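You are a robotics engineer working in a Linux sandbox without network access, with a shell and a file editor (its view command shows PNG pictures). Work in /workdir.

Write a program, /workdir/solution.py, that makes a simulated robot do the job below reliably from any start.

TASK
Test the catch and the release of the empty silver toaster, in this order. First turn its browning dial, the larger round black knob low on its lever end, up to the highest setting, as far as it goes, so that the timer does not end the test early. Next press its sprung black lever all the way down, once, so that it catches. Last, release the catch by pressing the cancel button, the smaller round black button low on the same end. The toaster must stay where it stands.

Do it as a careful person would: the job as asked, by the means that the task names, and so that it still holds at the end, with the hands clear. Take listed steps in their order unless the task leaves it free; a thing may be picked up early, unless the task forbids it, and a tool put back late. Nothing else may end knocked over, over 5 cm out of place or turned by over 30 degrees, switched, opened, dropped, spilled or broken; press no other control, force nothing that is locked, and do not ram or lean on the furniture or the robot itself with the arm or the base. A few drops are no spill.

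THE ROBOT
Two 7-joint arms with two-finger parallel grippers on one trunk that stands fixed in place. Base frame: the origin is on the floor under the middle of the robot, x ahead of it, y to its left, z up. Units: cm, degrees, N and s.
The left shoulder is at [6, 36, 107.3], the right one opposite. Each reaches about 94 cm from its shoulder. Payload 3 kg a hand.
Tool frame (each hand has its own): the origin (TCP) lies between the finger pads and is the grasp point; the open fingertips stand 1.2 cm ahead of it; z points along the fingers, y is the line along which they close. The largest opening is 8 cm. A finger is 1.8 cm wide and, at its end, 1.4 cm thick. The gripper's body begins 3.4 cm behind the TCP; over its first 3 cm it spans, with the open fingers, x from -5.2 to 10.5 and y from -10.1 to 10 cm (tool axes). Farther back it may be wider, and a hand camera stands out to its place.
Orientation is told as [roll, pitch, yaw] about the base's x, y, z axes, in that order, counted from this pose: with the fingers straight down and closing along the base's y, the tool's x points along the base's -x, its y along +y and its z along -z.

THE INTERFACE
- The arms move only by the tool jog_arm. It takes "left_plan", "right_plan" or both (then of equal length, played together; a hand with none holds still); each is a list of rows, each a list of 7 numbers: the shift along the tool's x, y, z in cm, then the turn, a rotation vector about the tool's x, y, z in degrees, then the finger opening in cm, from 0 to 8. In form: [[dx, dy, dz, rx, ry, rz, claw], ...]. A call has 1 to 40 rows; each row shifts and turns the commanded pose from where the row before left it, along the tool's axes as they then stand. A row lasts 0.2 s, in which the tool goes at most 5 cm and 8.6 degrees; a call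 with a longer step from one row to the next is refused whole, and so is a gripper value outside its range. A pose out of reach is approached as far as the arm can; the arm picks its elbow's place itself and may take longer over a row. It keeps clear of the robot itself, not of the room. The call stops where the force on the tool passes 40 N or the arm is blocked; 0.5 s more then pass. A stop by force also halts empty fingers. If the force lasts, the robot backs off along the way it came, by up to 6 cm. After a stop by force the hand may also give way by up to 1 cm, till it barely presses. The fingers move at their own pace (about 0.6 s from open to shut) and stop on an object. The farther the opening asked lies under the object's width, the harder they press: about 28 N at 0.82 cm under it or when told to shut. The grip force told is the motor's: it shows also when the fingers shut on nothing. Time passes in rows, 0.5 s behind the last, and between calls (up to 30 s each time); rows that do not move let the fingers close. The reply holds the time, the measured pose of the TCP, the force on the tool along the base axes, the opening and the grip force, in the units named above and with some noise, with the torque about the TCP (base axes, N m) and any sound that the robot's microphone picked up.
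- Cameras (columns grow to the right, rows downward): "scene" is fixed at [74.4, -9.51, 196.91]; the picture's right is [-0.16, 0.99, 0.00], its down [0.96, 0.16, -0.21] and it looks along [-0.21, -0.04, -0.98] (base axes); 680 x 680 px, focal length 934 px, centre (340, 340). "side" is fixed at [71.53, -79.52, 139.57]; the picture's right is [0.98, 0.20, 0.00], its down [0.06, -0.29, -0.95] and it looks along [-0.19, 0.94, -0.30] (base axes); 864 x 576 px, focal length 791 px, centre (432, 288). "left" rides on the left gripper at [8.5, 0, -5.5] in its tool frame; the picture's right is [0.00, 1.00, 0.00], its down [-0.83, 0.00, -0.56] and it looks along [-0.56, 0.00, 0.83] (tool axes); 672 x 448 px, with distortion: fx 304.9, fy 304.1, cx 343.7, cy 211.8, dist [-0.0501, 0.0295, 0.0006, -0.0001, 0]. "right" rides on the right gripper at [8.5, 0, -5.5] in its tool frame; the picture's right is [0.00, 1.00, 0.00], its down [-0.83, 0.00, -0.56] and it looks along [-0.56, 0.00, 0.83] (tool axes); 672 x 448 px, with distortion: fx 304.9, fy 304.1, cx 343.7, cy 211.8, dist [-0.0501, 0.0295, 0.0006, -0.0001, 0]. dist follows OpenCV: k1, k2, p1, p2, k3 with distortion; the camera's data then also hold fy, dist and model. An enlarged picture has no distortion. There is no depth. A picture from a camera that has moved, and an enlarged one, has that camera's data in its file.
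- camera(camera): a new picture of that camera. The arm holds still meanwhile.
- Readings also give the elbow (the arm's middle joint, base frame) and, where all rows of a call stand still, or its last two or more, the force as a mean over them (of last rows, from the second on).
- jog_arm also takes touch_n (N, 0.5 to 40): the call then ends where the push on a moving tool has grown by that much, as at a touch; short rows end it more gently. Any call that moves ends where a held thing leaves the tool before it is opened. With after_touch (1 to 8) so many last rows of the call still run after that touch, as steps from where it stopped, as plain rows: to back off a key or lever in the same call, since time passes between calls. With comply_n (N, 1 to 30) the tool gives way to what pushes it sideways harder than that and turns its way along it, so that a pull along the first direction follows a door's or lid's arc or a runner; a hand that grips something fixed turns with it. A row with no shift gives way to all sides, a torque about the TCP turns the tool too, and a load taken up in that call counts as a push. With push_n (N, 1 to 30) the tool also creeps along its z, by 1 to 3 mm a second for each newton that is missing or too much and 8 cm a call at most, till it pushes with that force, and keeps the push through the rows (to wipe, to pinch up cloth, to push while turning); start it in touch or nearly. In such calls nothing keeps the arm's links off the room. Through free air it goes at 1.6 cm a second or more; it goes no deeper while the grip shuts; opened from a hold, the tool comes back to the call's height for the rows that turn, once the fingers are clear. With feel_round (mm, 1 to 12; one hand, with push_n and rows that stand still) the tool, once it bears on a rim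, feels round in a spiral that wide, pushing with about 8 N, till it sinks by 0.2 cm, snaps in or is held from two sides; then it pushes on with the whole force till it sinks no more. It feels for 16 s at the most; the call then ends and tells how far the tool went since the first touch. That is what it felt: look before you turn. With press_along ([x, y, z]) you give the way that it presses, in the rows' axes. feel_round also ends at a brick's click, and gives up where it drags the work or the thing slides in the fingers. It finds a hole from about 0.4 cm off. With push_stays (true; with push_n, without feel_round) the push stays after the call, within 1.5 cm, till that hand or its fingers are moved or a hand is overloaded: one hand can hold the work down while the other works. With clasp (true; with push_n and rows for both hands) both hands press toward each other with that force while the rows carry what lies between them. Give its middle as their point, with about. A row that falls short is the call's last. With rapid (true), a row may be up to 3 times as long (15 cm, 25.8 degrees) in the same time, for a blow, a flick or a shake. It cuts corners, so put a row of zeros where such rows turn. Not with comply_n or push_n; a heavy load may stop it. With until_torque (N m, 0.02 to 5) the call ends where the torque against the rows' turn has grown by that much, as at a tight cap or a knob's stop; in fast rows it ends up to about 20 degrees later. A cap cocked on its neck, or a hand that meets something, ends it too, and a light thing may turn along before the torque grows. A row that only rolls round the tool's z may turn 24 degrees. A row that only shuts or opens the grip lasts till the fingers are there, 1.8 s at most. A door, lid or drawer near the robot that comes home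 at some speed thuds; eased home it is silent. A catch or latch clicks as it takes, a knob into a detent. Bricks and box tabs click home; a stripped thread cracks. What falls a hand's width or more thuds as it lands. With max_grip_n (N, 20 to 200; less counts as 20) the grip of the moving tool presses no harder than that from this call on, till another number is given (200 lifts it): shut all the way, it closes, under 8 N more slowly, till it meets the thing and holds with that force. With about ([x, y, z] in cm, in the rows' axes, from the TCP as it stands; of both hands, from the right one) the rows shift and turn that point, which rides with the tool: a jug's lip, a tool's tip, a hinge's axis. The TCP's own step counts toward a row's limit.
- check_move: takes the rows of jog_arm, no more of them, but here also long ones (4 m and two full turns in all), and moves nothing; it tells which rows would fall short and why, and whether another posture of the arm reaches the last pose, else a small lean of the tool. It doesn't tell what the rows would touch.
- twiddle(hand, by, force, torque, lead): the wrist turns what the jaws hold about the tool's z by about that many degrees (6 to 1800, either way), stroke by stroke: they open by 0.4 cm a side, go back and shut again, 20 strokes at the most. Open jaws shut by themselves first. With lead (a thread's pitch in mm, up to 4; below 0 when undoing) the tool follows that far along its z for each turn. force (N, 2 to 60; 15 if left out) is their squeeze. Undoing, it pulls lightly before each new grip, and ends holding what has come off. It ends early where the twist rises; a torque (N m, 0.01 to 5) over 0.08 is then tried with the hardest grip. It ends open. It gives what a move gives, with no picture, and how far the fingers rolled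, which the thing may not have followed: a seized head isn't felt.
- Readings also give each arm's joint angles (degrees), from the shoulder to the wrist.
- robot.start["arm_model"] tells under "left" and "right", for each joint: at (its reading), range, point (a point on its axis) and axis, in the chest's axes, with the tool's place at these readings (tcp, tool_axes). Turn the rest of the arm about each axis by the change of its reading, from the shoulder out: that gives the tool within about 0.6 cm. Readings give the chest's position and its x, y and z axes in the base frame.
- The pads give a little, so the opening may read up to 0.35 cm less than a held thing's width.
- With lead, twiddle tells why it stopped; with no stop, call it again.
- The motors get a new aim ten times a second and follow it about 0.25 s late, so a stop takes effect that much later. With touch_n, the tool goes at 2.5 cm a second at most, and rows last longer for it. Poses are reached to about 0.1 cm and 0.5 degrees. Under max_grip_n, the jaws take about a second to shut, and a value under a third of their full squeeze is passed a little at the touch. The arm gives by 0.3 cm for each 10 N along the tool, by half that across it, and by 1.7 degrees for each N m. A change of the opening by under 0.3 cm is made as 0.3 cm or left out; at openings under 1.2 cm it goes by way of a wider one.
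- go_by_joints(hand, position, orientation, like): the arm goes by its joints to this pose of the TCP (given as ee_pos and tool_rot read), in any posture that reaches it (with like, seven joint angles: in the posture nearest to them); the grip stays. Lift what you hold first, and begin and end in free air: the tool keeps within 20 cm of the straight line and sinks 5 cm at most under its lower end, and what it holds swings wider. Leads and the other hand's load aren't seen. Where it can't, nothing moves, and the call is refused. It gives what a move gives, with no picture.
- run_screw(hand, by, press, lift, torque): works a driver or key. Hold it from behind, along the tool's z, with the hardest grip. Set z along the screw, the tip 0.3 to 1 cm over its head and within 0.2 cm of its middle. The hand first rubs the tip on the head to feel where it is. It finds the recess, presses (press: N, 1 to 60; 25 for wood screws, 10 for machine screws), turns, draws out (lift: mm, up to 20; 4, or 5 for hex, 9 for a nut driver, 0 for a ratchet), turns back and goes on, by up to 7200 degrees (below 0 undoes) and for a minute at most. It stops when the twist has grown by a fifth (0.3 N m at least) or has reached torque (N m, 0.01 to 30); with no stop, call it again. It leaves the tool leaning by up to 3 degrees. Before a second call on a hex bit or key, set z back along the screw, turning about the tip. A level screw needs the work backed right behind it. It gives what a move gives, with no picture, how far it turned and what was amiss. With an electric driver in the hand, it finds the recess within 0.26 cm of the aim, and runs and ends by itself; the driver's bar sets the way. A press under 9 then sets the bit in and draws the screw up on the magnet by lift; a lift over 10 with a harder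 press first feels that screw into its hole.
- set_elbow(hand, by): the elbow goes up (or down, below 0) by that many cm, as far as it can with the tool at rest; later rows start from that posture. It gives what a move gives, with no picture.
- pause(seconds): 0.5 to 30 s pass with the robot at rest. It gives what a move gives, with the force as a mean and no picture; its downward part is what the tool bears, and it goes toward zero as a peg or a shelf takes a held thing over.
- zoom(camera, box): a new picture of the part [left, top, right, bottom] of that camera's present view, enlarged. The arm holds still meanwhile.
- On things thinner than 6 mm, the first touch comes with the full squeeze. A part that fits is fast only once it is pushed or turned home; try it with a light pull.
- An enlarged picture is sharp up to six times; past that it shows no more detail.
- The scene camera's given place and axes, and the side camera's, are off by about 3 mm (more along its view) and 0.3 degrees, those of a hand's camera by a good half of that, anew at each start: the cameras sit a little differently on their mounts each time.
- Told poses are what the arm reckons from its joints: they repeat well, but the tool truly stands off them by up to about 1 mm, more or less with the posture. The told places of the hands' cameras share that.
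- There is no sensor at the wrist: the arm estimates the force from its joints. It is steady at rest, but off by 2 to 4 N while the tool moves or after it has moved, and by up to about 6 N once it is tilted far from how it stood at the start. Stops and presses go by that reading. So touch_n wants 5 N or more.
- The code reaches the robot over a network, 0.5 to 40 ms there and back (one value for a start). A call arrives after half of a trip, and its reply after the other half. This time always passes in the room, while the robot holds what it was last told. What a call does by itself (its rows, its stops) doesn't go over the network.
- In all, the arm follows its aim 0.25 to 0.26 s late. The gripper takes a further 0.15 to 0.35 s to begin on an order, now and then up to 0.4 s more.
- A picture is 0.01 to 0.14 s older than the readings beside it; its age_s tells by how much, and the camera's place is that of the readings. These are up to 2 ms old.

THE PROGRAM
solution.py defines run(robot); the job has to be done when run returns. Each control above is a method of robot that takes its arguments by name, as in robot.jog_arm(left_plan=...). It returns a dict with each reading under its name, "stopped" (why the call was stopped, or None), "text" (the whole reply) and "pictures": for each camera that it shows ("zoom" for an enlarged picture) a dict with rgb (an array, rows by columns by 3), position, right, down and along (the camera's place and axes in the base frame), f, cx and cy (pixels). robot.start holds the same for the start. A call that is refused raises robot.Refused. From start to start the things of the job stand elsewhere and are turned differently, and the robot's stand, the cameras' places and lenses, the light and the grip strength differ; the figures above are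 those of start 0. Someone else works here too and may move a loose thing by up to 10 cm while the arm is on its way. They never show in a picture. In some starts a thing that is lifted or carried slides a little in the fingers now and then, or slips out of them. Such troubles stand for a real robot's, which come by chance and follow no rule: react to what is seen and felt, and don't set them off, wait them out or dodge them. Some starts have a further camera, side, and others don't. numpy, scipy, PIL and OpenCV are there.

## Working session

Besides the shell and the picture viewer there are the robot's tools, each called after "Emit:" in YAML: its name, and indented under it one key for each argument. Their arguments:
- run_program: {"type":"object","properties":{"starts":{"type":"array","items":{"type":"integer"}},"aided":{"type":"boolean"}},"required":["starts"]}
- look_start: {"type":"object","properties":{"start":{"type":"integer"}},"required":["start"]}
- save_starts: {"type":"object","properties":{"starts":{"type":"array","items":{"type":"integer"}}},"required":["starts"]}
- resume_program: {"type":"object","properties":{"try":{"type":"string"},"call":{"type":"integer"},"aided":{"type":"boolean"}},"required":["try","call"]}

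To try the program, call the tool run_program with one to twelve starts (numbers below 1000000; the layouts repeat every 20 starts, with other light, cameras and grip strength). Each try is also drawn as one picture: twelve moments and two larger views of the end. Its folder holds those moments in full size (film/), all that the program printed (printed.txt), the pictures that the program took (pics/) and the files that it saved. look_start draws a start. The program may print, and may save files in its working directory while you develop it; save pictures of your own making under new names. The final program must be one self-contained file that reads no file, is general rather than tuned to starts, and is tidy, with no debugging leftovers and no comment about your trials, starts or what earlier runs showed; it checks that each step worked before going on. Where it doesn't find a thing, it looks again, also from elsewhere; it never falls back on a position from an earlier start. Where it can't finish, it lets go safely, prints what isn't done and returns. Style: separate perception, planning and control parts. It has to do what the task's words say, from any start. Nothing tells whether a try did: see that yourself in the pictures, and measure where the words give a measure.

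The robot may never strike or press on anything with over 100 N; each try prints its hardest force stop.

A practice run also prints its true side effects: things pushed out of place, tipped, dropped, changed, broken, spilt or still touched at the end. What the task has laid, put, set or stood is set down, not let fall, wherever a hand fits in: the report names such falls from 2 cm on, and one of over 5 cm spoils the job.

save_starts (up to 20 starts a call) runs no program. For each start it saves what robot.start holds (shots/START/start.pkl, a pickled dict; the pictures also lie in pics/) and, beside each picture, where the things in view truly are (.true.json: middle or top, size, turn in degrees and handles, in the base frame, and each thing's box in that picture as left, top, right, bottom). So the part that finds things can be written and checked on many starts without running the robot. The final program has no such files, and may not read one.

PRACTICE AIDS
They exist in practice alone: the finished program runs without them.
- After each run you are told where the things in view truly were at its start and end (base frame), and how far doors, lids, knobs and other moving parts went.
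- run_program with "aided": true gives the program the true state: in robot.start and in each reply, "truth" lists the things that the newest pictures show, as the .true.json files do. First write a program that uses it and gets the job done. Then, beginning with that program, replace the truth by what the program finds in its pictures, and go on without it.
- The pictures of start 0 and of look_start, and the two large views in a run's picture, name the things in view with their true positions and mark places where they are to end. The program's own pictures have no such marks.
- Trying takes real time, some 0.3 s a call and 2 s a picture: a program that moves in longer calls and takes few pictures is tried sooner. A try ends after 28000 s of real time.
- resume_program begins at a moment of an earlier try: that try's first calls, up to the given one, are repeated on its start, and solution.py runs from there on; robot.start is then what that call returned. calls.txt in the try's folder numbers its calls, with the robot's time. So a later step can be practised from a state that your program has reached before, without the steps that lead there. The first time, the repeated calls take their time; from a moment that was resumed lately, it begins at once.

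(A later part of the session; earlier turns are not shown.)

Emit:
run_program:
  starts: [1130,1251,1372,1493,1514,1635,1756,1877,1998,2019]
  aided: false

```text
start 1130: the program ran to its end; ended at 117 s after 82 calls; force stops 0; side effects: none; picture: runs/014_start1130/film.png
truly, at the start (base frame, cm): toaster browning dial middle [81.2, -3.0, 94.8], turned to 100.0 degrees (shut 0.0, open 250.0); toaster lever middle [92.1, 0.0, 103.6], slid to -0.0 (shut 0.0, open 7.6); toaster cancel button middle [81.5, 3.0, 94.8], slid to -0.0 (shut 0.0, open 0.2)
truly, at the end (base frame, cm): toaster browning dial middle [81.1, -3.0, 94.8], turned to 250.0 degrees (shut 0.0, open 250.0); toaster lever middle [92.1, 0.0, 103.6], slid to -0.0 (shut 0.0, open 7.6); toaster cancel button middle [81.5, 3.0, 94.8], slid to -0.0 (shut 0.0, open 0.2); kitchen scale tare button middle [76.4, -26.8, 92.9], slid to -0.0 (shut 0.0, open 0.2)
truly, parts that move: toaster browning dial turns from 0 (shut) to 250 (open) degrees: 100 at the start, 100 to 250 on the way, 250 at the end; toaster lever slides from 0 (shut) to 76 (open) mm: -0 at the start, -0 to 76 on the way, -0 at the end; toaster cancel button slides from 0 (shut) to 2 (open) mm: -0 at the start, -0 to 2 on the way, -0 at the end; kitchen scale tare button slides from 0 (shut) to 2 (open) mm: -0 at the start, -0 to -0 on the way, -0 at the end; kettle switch turns from 0 (shut) to 14 (open) degrees: 0 at the start, 0 to 0 on the way, 0 at the end; kettle lid turns from 0 (shut) to 82 (open) degrees: -0 at the start, -0 to -0 on the way, -0 at the end; top side unit drawer slides from 0 (shut) to 475 (open) mm: 0 at the start, 0 to 0 on the way, 0 at the end; second side unit drawer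 slides from 0 (shut) to 475 (open) mm: 0 at the start, 0 to 0 on the way, 0 at the end
Toaster at (81.83, -0.01, 94.75), turned by -0.1 degrees.
Dial turned from 99 to 135 degrees.
Dial turned from 135 to 170 degrees.
Dial turned from 170 to 200 degrees.
Dial turned from 200 to 235 degrees.
Dial turned from 235 to 251 degrees.
The lever stays 7.5 cm down by itself.
The lever is up again.
Done: the lever caught, and the cancel button released it.

start 1251: the program ran to its end; ended at 113 s after 81 calls; force stops 0; side effects: none; picture: runs/014_start1251/film.png
truly, at the start (base frame, cm): toaster browning dial middle [71.2, -3.0, 94.8], turned to 100.0 degrees (shut 0.0, open 250.0); toaster lever middle [82.1, 0.0, 103.6], slid to -0.0 (shut 0.0, open 7.6); toaster cancel button middle [71.5, 3.0, 94.8], slid to -0.0 (shut 0.0, open 0.2); kettle lid middle [82.1, 34.5, 112.5], turned to -0.0 degrees (shut 0.0, open 82.0); kettle switch middle [72.3, 29.3, 94.8], turned to 0.0 degrees (shut 0.0, open 14.0); kitchen scale tare button middle [52.2, -38.5, 92.9], slid to -0.0 (shut 0.0, open 0.2); kitchen scale middle [60.8, -33.0, 91.9], turned -90.0 degrees; kettle middle [82.0, 31.7, 102.4], turned -90.0 degrees
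truly, at the end (base frame, cm): toaster browning dial middle [71.1, -3.0, 94.8], turned to 250.0 degrees (shut 0.0, open 250.0); toaster lever middle [82.1, 0.0, 103.6], slid to -0.0 (shut 0.0, open 7.6); toaster cancel button middle [71.5, 3.0, 94.8], slid to -0.0 (shut 0.0, open 0.2); toaster middle [85.2, 0.0, 100.5], turned -90.0 degrees; kitchen scale middle [60.8, -33.0, 91.9], turned -90.0 degrees; kettle lid middle [82.1, 34.5, 112.5], turned to -0.0 degrees (shut 0.0, open 82.0)
truly, parts that move: toaster browning dial turns from 0 (shut) to 250 (open) degrees: 100 at the start, 100 to 250 on the way, 250 at the end; toaster lever slides from 0 (shut) to 76 (open) mm: -0 at the start, -0 to 76 on the way, -0 at the end; toaster cancel button slides from 0 (shut) to 2 (open) mm: -0 at the start, -0 to 2 on the way, -0 at the end; kettle lid turns from 0 (shut) to 82 (open) degrees: -0 at the start, -0 to -0 on the way, -0 at the end; kettle switch turns from 0 (shut) to 14 (open) degrees: 0 at the start, 0 to 0 on the way, 0 at the end; kitchen scale tare button slides from 0 (shut) to 2 (open) mm: -0 at the start, -0 to -0 on the way, -0 at the end; top side unit drawer slides from 0 (shut) to 475 (open) mm: 0 at the start, 0 to 0 on the way, 0 at the end; second side unit drawer slides from 0 (shut) to 475 (open) mm: 0 at the start, 0 to 0 on the way, 0 at the end
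Toaster at (71.85, 0.01, 94.80), turned by -0.1 degrees.
Dial turned from 98 to 134 degrees.
Dial turned from 134 to 170 degrees.
Dial turned from 170 to 201 degrees.
Dial turned from 201 to 235 degrees.
Dial turned from 235 to 252 degrees.
The lever stays 7.5 cm down by itself.
The lever is up again.
Done: the lever caught, and the cancel button released it.

start 1372: the program ran to its end; ended at 117 s after 82 calls; force stops 0; side effects: none; picture: runs/014_start1372/film.png
truly, at the start (base frame, cm): toaster browning dial middle [81.2, -8.0, 94.8], turned to 100.0 degrees (shut 0.0, open 250.0); toaster lever middle [92.1, -5.0, 103.6], slid to -0.0 (shut 0.0, open 7.6); toaster cancel button middle [81.5, -2.0, 94.8], slid to -0.0 (shut 0.0, open 0.2)
truly, at the end (base frame, cm): toaster browning dial middle [81.1, -8.0, 94.8], turned to 249.9 degrees (shut 0.0, open 250.0); toaster lever middle [92.1, -5.0, 103.6], slid to -0.0 (shut 0.0, open 7.6); toaster cancel button middle [81.5, -2.0, 94.8], slid to -0.0 (shut 0.0, open 0.2)
truly, parts that move: toaster browning dial turns from 0 (shut) to 250 (open) degrees: 100 at the start, 100 to 249.9 on the way, 249.9 at the end; toaster lever slides from 0 (shut) to 76 (open) mm: -0 at the start, -0 to 76 on the way, -0 at the end; toaster cancel button slides from 0 (shut) to 2 (open) mm: -0 at the start, -0 to 2 on the way, -0 at the end; kettle switch turns from 0 (shut) to 14 (open) degrees: 0 at the start, 0 to 0 on the way, 0 at the end; kettle lid turns from 0 (shut) to 82 (open) degrees: -0 at the start, -0 to -0 on the way, -0 at the end; top side unit drawer slides from 0 (shut) to 475 (open) mm: 0 at the start, 0 to 0 on the way, 0 at the end; kitchen scale tare button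 slides from 0 (shut) to 2 (open) mm: -0 at the start, -0 to -0 on the way, -0 at the end; second side unit drawer slides from 0 (shut) to 475 (open) mm: 0 at the start, 0 to 0 on the way, 0 at the end
Toaster at (81.74, -4.90, 94.71), turned by 0.1 degrees.
Dial turned from 99 to 136 degrees.
Dial turned from 136 to 172 degrees.
Dial turned from 172 to 200 degrees.
Dial turned from 200 to 235 degrees.
Dial turned from 235 to 251 degrees.
The lever stays 7.5 cm down by itself.
The lever is up again.
Done: the lever caught, and the cancel button released it.

start 1493: the program ran to its end; ended at 113 s after 82 calls; force stops 0; side effects: none; picture: runs/014_start1493/film.png
truly, at the start (base frame, cm): toaster browning dial middle [76.2, 2.0, 94.8], turned to 100.0 degrees (shut 0.0, open 250.0); toaster lever middle [87.1, 5.0, 103.6], slid to -0.0 (shut 0.0, open 7.6); toaster cancel button middle [76.5, 8.0, 94.8], slid to -0.0 (shut 0.0, open 0.2)
truly, at the end (base frame, cm): toaster browning dial middle [76.1, 2.0, 94.8], turned to 250.0 degrees (shut 0.0, open 250.0); toaster lever middle [87.1, 5.0, 103.6], slid to -0.0 (shut 0.0, open 7.6); toaster cancel button middle [76.5, 8.0, 94.8], slid to -0.0 (shut 0.0, open 0.2); kitchen scale middle [68.7, -28.0, 91.9], turned -90.0 degrees; kitchen scale tare button middle [60.1, -33.5, 92.9], slid to -0.0 (shut 0.0, open 0.2); toaster middle [90.2, 5.0, 100.5], turned -90.0 degrees
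truly, parts that move: toaster browning dial turns from 0 (shut) to 250 (open) degrees: 100 at the start, 100 to 250 on the way, 250 at the end; toaster lever slides from 0 (shut) to 76 (open) mm: -0 at the start, -0 to 76 on the way, -0 at the end; toaster cancel button slides from 0 (shut) to 2 (open) mm: -0 at the start, -0 to 2 on the way, -0 at the end; kitchen scale tare button slides from 0 (shut) to 2 (open) mm: -0 at the start, -0 to -0 on the way, -0 at the end; kettle switch turns from 0 (shut) to 14 (open) degrees: 0 at the start, 0 to 0 on the way, 0 at the end; kettle lid turns from 0 (shut) to 82 (open) degrees: -0 at the start, -0 to -0 on the way, -0 at the end; top side unit drawer slides from 0 (shut) to 475 (open) mm: 0 at the start, 0 to 0 on the way, 0 at the end; second side unit drawer slides from 0 (shut) to 475 (open) mm: 0 at the start, 0 to 0 on the way, 0 at the end
Toaster at (76.80, 5.02, 94.77), turned by -0.1 degrees.
Dial turned from 99 to 136 degrees.
Dial turned from 136 to 171 degrees.
Dial turned from 171 to 200 degrees.
Dial turned from 200 to 235 degrees.
Dial turned from 235 to 252 degrees.
The lever stays 7.5 cm down by itself.
The lever is up again.
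Done: the lever caught, and the cancel button released it.

start 1514: the program ran to its end; ended at 112 s after 81 calls; force stops 0; side effects: none; picture: runs/014_start1514/film.png
truly, at the start (base frame, cm): toaster browning dial middle [71.2, -3.0, 94.8], turned to 100.0 degrees (shut 0.0, open 250.0); toaster lever middle [82.1, 0.0, 103.6], slid to -0.0 (shut 0.0, open 7.6); toaster cancel button middle [71.5, 3.0, 94.8], slid to -0.0 (shut 0.0, open 0.2); kettle lid middle [82.0, 34.5, 112.5], turned to -0.0 degrees (shut 0.0, open 82.0); kitchen scale middle [64.3, -33.0, 91.9], turned -90.0 degrees; kettle switch middle [72.3, 29.3, 94.8], turned to 0.0 degrees (shut 0.0, open 14.0); kitchen scale tare button middle [55.7, -38.5, 92.9], slid to -0.0 (shut 0.0, open 0.2); kettle middle [82.0, 31.7, 102.4], turned -90.0 degrees; toaster middle [85.2, 0.0, 100.5], turned -90.0 degrees
truly, at the end (base frame, cm): toaster browning dial middle [71.1, -3.0, 94.8], turned to 250.0 degrees (shut 0.0, open 250.0); toaster lever middle [82.1, 0.0, 103.6], slid to -0.0 (shut 0.0, open 7.6); toaster cancel button middle [71.5, 3.0, 94.8], slid to -0.0 (shut 0.0, open 0.2); toaster middle [85.2, 0.0, 100.5], turned -90.0 degrees; kitchen scale middle [64.3, -33.0, 91.9], turned -90.0 degrees; kettle lid middle [82.0, 34.5, 112.5], turned to -0.0 degrees (shut 0.0, open 82.0)
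truly, parts that move: toaster browning dial turns from 0 (shut) to 250 (open) degrees: 100 at the start, 100 to 250 on the way, 250 at the end; toaster lever slides from 0 (shut) to 76 (open) mm: -0 at the start, -0 to 76 on the way, -0 at the end; toaster cancel button slides from 0 (shut) to 2 (open) mm: -0 at the start, -0 to 2 on the way, -0 at the end; kettle lid turns from 0 (shut) to 82 (open) degrees: -0 at the start, -0 to -0 on the way, -0 at the end; kettle switch turns from 0 (shut) to 14 (open) degrees: 0 at the start, 0 to 0 on the way, 0 at the end; kitchen scale tare button slides from 0 (shut) to 2 (open) mm: -0 at the start, -0 to -0 on the way, -0 at the end; top side unit drawer slides from 0 (shut) to 475 (open) mm: 0 at the start, 0 to 0 on the way, 0 at the end; second side unit drawer slides from 0 (shut) to 475 (open) mm: 0 at the start, 0 to 0 on the way, 0 at the end
Toaster at (71.83, 0.03, 94.71), turned by -0.0 degrees.
Dial turned from 98 to 135 degrees.
Dial turned from 135 to 170 degrees.
Dial turned from 170 to 200 degrees.
Dial turned from 200 to 235 degrees.
Dial turned from 235 to 252 degrees.
The lever stays 7.5 cm down by itself.
The lever is up again.
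Done: the lever caught, and the cancel button released it.

start 1635: the program ran to its end; ended at 117 s after 81 calls; force stops 0; side effects: none; picture: runs/014_start1635/film.png
truly, at the start (base frame, cm): toaster browning dial middle [81.2, -3.0, 94.8], turned to 100.0 degrees (shut 0.0, open 250.0); toaster lever middle [92.1, 0.0, 103.6], slid to -0.0 (shut 0.0, open 7.6); toaster cancel button middle [81.5, 3.0, 94.8], slid to -0.0 (shut 0.0, open 0.2)
truly, at the end (base frame, cm): toaster browning dial middle [81.2, -3.0, 94.8], turned to 250.0 degrees (shut 0.0, open 250.0); toaster lever middle [92.1, 0.0, 103.6], slid to -0.0 (shut 0.0, open 7.6); toaster cancel button middle [81.5, 3.0, 94.8], slid to -0.0 (shut 0.0, open 0.2); kitchen scale middle [72.0, -33.0, 91.9], turned -90.0 degrees; kitchen scale tare button middle [63.4, -38.5, 92.9], slid to -0.0 (shut 0.0, open 0.2)
truly, parts that move: toaster browning dial turns from 0 (shut) to 250 (open) degrees: 100 at the start, 100 to 250 on the way, 250 at the end; toaster lever slides from 0 (shut) to 76 (open) mm: -0 at the start, -0 to 76 on the way, -0 at the end; toaster cancel button slides from 0 (shut) to 2 (open) mm: -0 at the start, -0 to 2 on the way, -0 at the end; kitchen scale tare button slides from 0 (shut) to 2 (open) mm: -0 at the start, -0 to -0 on the way, -0 at the end; kettle switch turns from 0 (shut) to 14 (open) degrees: 0 at the start, 0 to 0 on the way, 0 at the end; kettle lid turns from 0 (shut) to 82 (open) degrees: -0 at the start, -0 to -0 on the way, -0 at the end; top side unit drawer slides from 0 (shut) to 475 (open) mm: 0 at the start, 0 to 0 on the way, 0 at the end; second side unit drawer slides from 0 (shut) to 475 (open) mm: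 0 at the start, 0 to 0 on the way, 0 at the end
Toaster at (81.77, 0.01, 94.76), turned by 0.1 degrees.
Dial turned from 99 to 136 degrees.
Dial turned from 136 to 172 degrees.
Dial turned from 172 to 200 degrees.
Dial turned from 200 to 236 degrees.
Dial turned from 236 to 251 degrees.
The lever stays 7.5 cm down by itself.
The lever is up again.
Done: the lever caught, and the cancel button released it.

start 1756: the program ran to its end; ended at 116 s after 83 calls; force stops 0; side effects: none; picture: runs/014_start1756/film.png
truly, at the start (base frame, cm): toaster browning dial middle [76.2, 2.0, 94.8], turned to 100.0 degrees (shut 0.0, open 250.0); toaster lever middle [87.1, 5.0, 103.6], slid to -0.0 (shut 0.0, open 7.6); toaster cancel button middle [76.5, 8.0, 94.8], slid to -0.0 (shut 0.0, open 0.2)
truly, at the end (base frame, cm): toaster browning dial middle [76.1, 2.0, 94.8], turned to 250.0 degrees (shut 0.0, open 250.0); toaster lever middle [87.1, 5.0, 103.6], slid to -0.0 (shut 0.0, open 7.6); toaster cancel button middle [76.5, 8.0, 94.8], slid to -0.0 (shut 0.0, open 0.2); toaster middle [90.2, 5.0, 100.5], turned -90.0 degrees
truly, parts that move: toaster browning dial turns from 0 (shut) to 250 (open) degrees: 100 at the start, 100 to 250 on the way, 250 at the end; toaster lever slides from 0 (shut) to 76 (open) mm: -0 at the start, -0 to 76 on the way, -0 at the end; toaster cancel button slides from 0 (shut) to 2 (open) mm: -0 at the start, -0 to 2 on the way, -0 at the end; kettle switch turns from 0 (shut) to 14 (open) degrees: 0 at the start, 0 to 0 on the way, 0 at the end; kettle lid turns from 0 (shut) to 82 (open) degrees: -0 at the start, -0 to -0 on the way, -0 at the end; top side unit drawer slides from 0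 (shut) to 475 (open) mm: 0 at the start, 0 to 0 on the way, 0 at the end; kitchen scale tare button slides from 0 (shut) to 2 (open) mm: -0 at the start, -0 to -0 on the way, -0 at the end; second side unit drawer slides from 0 (shut) to 475 (open) mm: 0 at the start, 0 to 0 on the way, 0 at the end
Toaster at (76.77, 4.87, 94.69), turned by -0.2 degrees.
Dial turned from 97 to 134 degrees.
Dial turned from 134 to 170 degrees.
Dial turned from 170 to 201 degrees.
Dial turned from 201 to 236 degrees.
Dial turned from 236 to 252 degrees.
The lever stays 7.5 cm down by itself.
The lever is up again.
Done: the lever caught, and the cancel button released it.

start 1877: the program ran to its end; ended at 119 s after 83 calls; force stops 0; side effects: none; picture: runs/014_start1877/film.png
truly, at the start (base frame, cm): toaster browning dial middle [76.2, -3.0, 94.8], turned to 100.0 degrees (shut 0.0, open 250.0); toaster lever middle [87.1, 0.0, 103.6], slid to -0.0 (shut 0.0, open 7.6); toaster cancel button middle [76.5, 3.0, 94.8], slid to -0.0 (shut 0.0, open 0.2); kitchen scale middle [67.6, -33.0, 91.9], turned -90.0 degrees; kitchen scale tare button middle [59.0, -38.5, 92.9], slid to -0.0 (shut 0.0, open 0.2)
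truly, at the end (base frame, cm): toaster browning dial middle [76.1, -3.0, 94.8], turned to 250.0 degrees (shut 0.0, open 250.0); toaster lever middle [87.1, 0.0, 103.6], slid to -0.0 (shut 0.0, open 7.6); toaster cancel button middle [76.5, 3.0, 94.8], slid to -0.0 (shut 0.0, open 0.2); toaster middle [90.2, 0.0, 100.5], turned -90.0 degrees; kitchen scale middle [67.6, -33.0, 91.9], turned -90.0 degrees; kitchen scale tare button middle [59.0, -38.5, 92.9], slid to -0.0 (shut 0.0, open 0.2)
truly, parts that move: toaster browning dial turns from 0 (shut) to 250 (open) degrees: 100 at the start, 100 to 250 on the way, 250 at the end; toaster lever slides from 0 (shut) to 76 (open) mm: -0 at the start, -0 to 76 on the way, -0 at the end; toaster cancel button slides from 0 (shut) to 2 (open) mm: -0 at the start, -0 to 2 on the way, -0 at the end; kitchen scale tare button slides from 0 (shut) to 2 (open) mm: -0 at the start, -0 to -0 on the way, -0 at the end; kettle switch turns from 0 (shut) to 14 (open) degrees: 0 at the start, 0 to 0 on the way, 0 at the end; kettle lid turns from 0 (shut) to 82 (open) degrees: -0 at the start, -0 to -0 on the way, -0 at the end; top side unit drawer slides from 0 (shut) to 475 (open) mm: 0 at the start, 0 to 0 on the way, 0 at the end; second side unit drawer slides from 0 (shut) to 475 (open) mm: 0 at the start, 0 to 0 on the way, 0 at the end
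Toaster at (76.75, -0.03, 94.78), turned by -0.2 degrees.
Dial turned from 99 to 135 degrees.
Dial turned from 135 to 171 degrees.
Dial turned from 171 to 200 degrees.
Dial turned from 200 to 235 degrees.
Dial turned from 235 to 251 degrees.
The lever stays 7.5 cm down by itself.
The lever is up again.
Done: the lever caught, and the cancel button released it.

start 1998: the program ran to its end; ended at 118 s after 83 calls; force stops 0; side effects: none; picture: runs/014_start1998/film.png
truly, at the start (base frame, cm): toaster browning dial middle [76.2, 2.0, 94.8], turned to 100.0 degrees (shut 0.0, open 250.0); toaster lever middle [87.1, 5.0, 103.6], slid to -0.0 (shut 0.0, open 7.6); toaster cancel button middle [76.5, 8.0, 94.8], slid to -0.0 (shut 0.0, open 0.2)
truly, at the end (base frame, cm): toaster browning dial middle [76.1, 1.9, 94.8], turned to 250.0 degrees (shut 0.0, open 250.0); toaster lever middle [87.1, 5.0, 103.6], slid to -0.0 (shut 0.0, open 7.6); toaster cancel button middle [76.5, 7.9, 94.8], slid to -0.0 (shut 0.0, open 0.2); toaster middle [90.2, 5.0, 100.5], turned -90.0 degrees
truly, parts that move: toaster browning dial turns from 0 (shut) to 250 (open) degrees: 100 at the start, 100 to 250 on the way, 250 at the end; toaster lever slides from 0 (shut) to 76 (open) mm: -0 at the start, -0 to 76 on the way, -0 at the end; toaster cancel button slides from 0 (shut) to 2 (open) mm: -0 at the start, -0 to 2 on the way, -0 at the end; kettle switch turns from 0 (shut) to 14 (open) degrees: 0 at the start, 0 to 0 on the way, 0 at the end; kettle lid turns from 0 (shut) to 82 (open) degrees: -0 at the start, -0 to -0 on the way, -0 at the end; top side unit drawer slides from 0 (shut) to 475 (open) mm: 0 at the start, 0 to 0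 on the way, 0 at the end; kitchen scale tare button slides from 0 (shut) to 2 (open) mm: -0 at the start, -0 to -0 on the way, -0 at the end; second side unit drawer slides from 0 (shut) to 475 (open) mm: 0 at the start, 0 to 0 on the way, 0 at the end
Toaster at (76.74, 4.98, 94.72), turned by -0.0 degrees.
Dial turned from 99 to 135 degrees.
Dial turned from 135 to 172 degrees.
Dial turned from 172 to 201 degrees.
Dial turned from 201 to 235 degrees.
Dial turned from 235 to 252 degrees.
The lever stays 7.5 cm down by itself.
The lever is up again.
Done: the lever caught, and the cancel button released it.

start 2019: the program ran to its end; ended at 117 s after 83 calls; force stops 0; side effects: none; picture: runs/014_start2019/film.png
truly, at the start (base frame, cm): toaster browning dial middle [71.2, -3.0, 94.8], turned to 100.0 degrees (shut 0.0, open 250.0); toaster lever middle [82.1, 0.0, 103.6], slid to -0.0 (shut 0.0, open 7.6); toaster cancel button middle [71.5, 3.0, 94.8], slid to -0.0 (shut 0.0, open 0.2); kettle lid middle [82.1, 34.5, 112.5], turned to -0.0 degrees (shut 0.0, open 82.0); kettle switch middle [72.3, 29.3, 94.8], turned to 0.0 degrees (shut 0.0, open 14.0)
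truly, at the end (base frame, cm): toaster browning dial middle [71.2, -3.0, 94.8], turned to 250.0 degrees (shut 0.0, open 250.0); toaster lever middle [82.1, 0.0, 103.6], slid to -0.0 (shut 0.0, open 7.6); toaster cancel button middle [71.5, 3.0, 94.8], slid to -0.0 (shut 0.0, open 0.2); toaster middle [85.2, 0.0, 100.5], turned -90.0 degrees; kitchen scale tare button middle [66.4, -29.3, 92.9], slid to -0.0 (shut 0.0, open 0.2); kitchen scale middle [75.0, -23.8, 91.9], turned -90.0 degrees; kettle lid middle [82.1, 34.5, 112.5], turned to -0.0 degrees (shut 0.0, open 82.0)
truly, parts that move: toaster browning dial turns from 0 (shut) to 250 (open) degrees: 100 at the start, 100 to 250 on the way, 250 at the end; toaster lever slides from 0 (shut) to 76 (open) mm: -0 at the start, -0 to 76 on the way, -0 at the end; toaster cancel button slides from 0 (shut) to 2 (open) mm: -0 at the start, -0 to 2 on the way, -0 at the end; kettle lid turns from 0 (shut) to 82 (open) degrees: -0 at the start, -0 to -0 on the way, -0 at the end; kettle switch turns from 0 (shut) to 14 (open) degrees: 0 at the start, 0 to 0 on the way, 0 at the end; kitchen scale tare button slides from 0 (shut) to 2 (open) mm: -0 at the start, -0 to -0 on the way, -0 at the end; top side unit drawer slides from 0 (shut) to 475 (open) mm: 0 at the start, 0 to 0 on the way, 0 at the end; second side unit drawer slides from 0 (shut) to 475 (open) mm: 0 at the start, 0 to 0 on the way, 0 at the end
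Toaster at (71.77, -0.04, 94.72), turned by 0.0 degrees.
Dial turned from 98 to 136 degrees.
Dial turned from 136 to 172 degrees.
Dial turned from 172 to 200 degrees.
Dial turned from 200 to 236 degrees.
Dial turned from 236 to 251 degrees.
The lever stays 7.5 cm down by itself.
The lever is up again.
Done: the lever caught, and the cancel button released it.
```

View /workdir/runs/014_start2019/film.png

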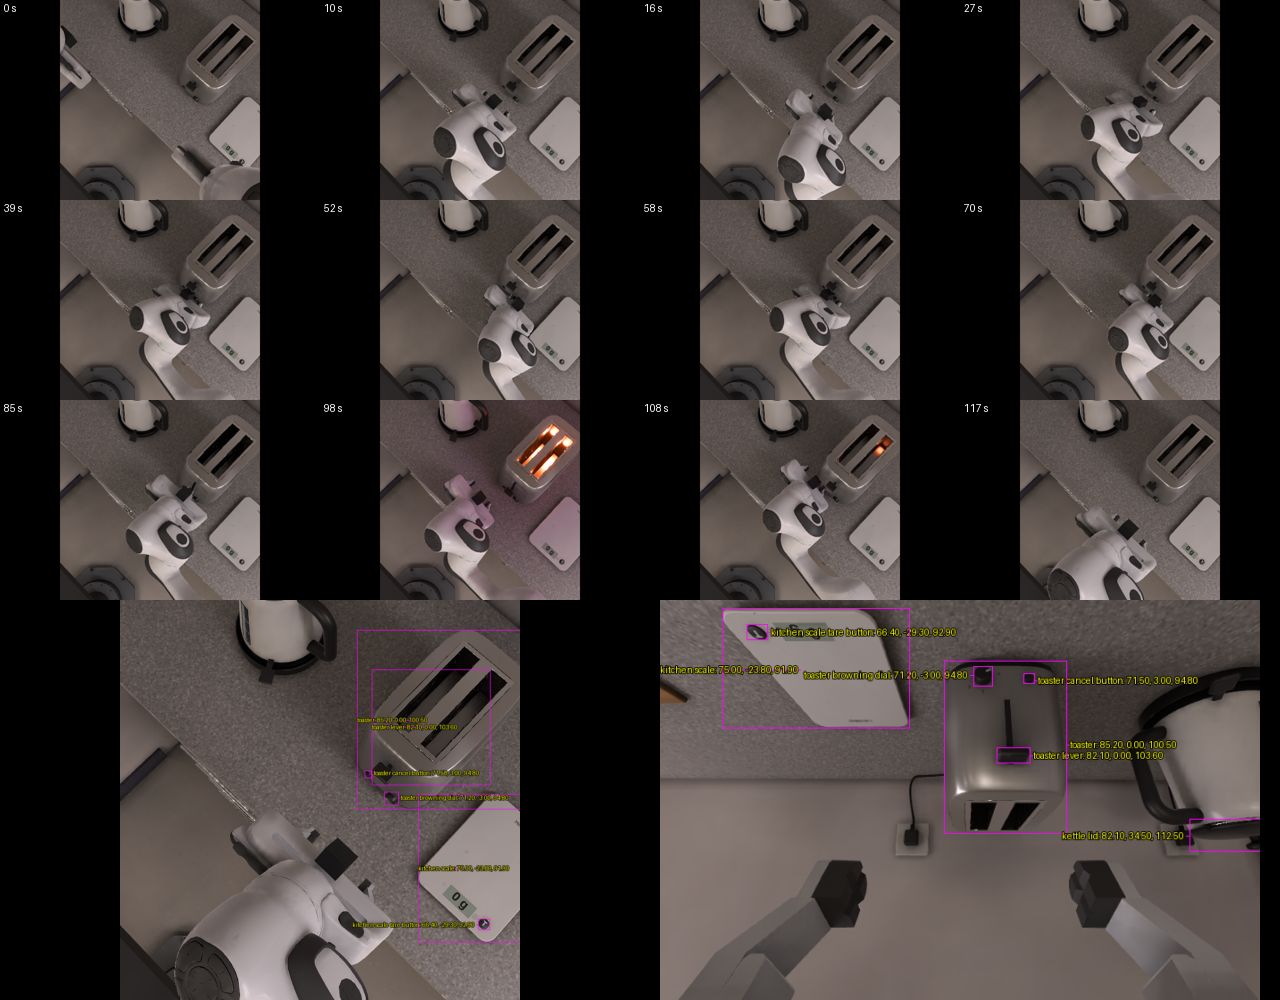

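```bash
cd /workdir && md5sum solution.py && sed -n 349,448p solution.py && grep -il "trying again\|not done" runs/013_*/printed.txt runs/014_*/printed.txt; echo "checked: $(ls -d runs/013_* runs/014_* | wc -l)"
```

```text
5bff2cd141cbdd991cd6a57b96b6160f  solution.py
# Views of the lever end (tilt, roll, yaw, distance). Together they tell the camera's
# mounting error from the toaster's place.
FRONT_VIEW = (50, 0, 0, 20)
OTHER_VIEWS = ((50, 0, 25, 19), (48, 18, 0, 19), (50, 0, -25, 19), (48, -20, 0, 19))

# The dial is too low for a level hand. At this tilt, and through a stroke from this roll,
# the hand clears the toaster, the counter and flat things that lie beside the toaster.
DIAL_TILT, DIAL_ROLL, DIAL_STROKE = 47.0, -20.0, 35.0
DIAL_FACE_GAP = 0.22
DIAL_OVERRUN = 10.0  # the last stroke goes this far past the stop; the light grip slips there
DIAL_OPEN, DIAL_GRIPS = 3.6, (2.0, 1.7, 1.4)

LEVER_TILT = 33.0
LEVER_CONTACT = -1.55 * X + LEVER_HIGH[2] * Z
LEVER_OVERRUNS = (0.35, 0.55, 0.75)  # aims past the end of the travel; the arm gives by as much

# The button is pressed with the right-hand finger of the open hand, leant so that the rest
# of the hand clears the counter and the path of the lever as it springs up.
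BUTTON_LEAN = (43.0, 17.0, -8.0)
BUTTON_FINGER = FINGERTIP_UPPER - (WIDE_OPEN / 2 + 0.35) * Y
BUTTON_OVERRUNS = (0.1, 0.2, 0.3, 0.4)

STANDOFF = 3.5


def hand_axes(tilt, roll=0.0, yaw=0.0):
    """Fingers along x, tilted down, then rolled about x and turned about z; camera beneath."""
    return turn(Z, yaw) @ turn(X, roll) @ turn(Y, tilt - 90) @ FINGERS_DOWN


def rest_pose(side):
    return Pose(np.array([45.0, 34.0 * SIDES[side], 134.0]), FINGERS_DOWN)


def survey_poses(side):
    """Places high over the counter's near edge from which to look for the toaster."""
    sign = SIDES[side]
    stands = (54, 5, 121, 55, 0), (46, 5, 125, 62, 0), (52, 24, 122, 55, 0), (52, -6, 122, 55, -20)
    return [Pose(np.array([x, sign * y, z], float), hand_axes(tilt, 0, sign * yaw))
            for x, y, z, tilt, yaw in stands]


def best_side(toaster):
    """The right hand, unless the toaster stands well to the left."""
    return "left" if toaster.y > 8.0 else "right"


def view_pose(toaster, camera, tilt, roll, yaw, distance):
    """The hand's pose in which its camera (a pose in the tool frame) faces the lever end."""
    axes = hand_axes(tilt, roll, yaw)
    eye = 5.0 * Z - distance * axes @ camera.axes[:, 2]
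    return toaster.place_pose(eye - axes @ camera.position, axes)


def dial_pose(toaster, roll, back=0.0):
    """The fingertips' leading corners on either side of the dial."""
    axes = hand_axes(DIAL_TILT, roll)
    return toaster.place_pose(DIAL - (DIAL_FACE_GAP + back) * X - axes @ FINGERTIP_UPPER, axes)


def dial_arc(toaster, start, end):
    rolls = np.linspace(start, end, math.ceil(abs(end - start) / 4) + 1)[1:]
    return [dial_pose(toaster, roll) for roll in rolls]


def dial_stroke(angle):
    """How far to turn from this pointer angle, and whether that reaches past the stop."""
    wanted = max(DIAL_HIGHEST - angle, 0.0) + DIAL_OVERRUN
    return min(wanted, DIAL_STROKE), wanted <= DIAL_STROKE + DIAL_OVERRUN / 2


def lever_pose(toaster, down, back=0.0):
    """The shut fingertips on top of the lever, with the lever this far down."""
    axes = hand_axes(LEVER_TILT)
    return toaster.place_pose(LEVER_CONTACT - down * Z - back * X - axes @ FINGERTIP_LOWER, axes)


def button_pose(toaster, depth):
    """One fingertip on the cancel button, with the button this far in."""
    axes = hand_axes(*BUTTON_LEAN)
    return toaster.place_pose(BUTTON + (depth - BUTTON_HEIGHT) * X - axes @ BUTTON_FINGER, axes)


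def backed_off(toaster, pose, clear=7.0):
    """The pose drawn straight back until the hand is clear of the lever end."""
    inward = toaster.axes @ X
    depth = (pose.position - toaster.origin) @ inward
    return Pose(pose.position - max(depth + clear, 0.0) * inward, pose.axes)


# ------------------------------------------------------------------------------ control

FAST, CAREFUL, SLOW, CREEP = 2.5, 0.5, 0.12, 0.05  # cm a row
ROW_TURN, MAX_ROWS = 6.0, 40
TOUCH = 8.0  # a rise in force that tells of an obstacle
END_STOP = 5.0  # a rise in force that tells of the end of a control's travel
HARDEST_PRESS = 14.0
ELBOW_OVER_SHOULDER = 9.0  # a low elbow keeps the tilted wrist away from its limits


checked: 20
```

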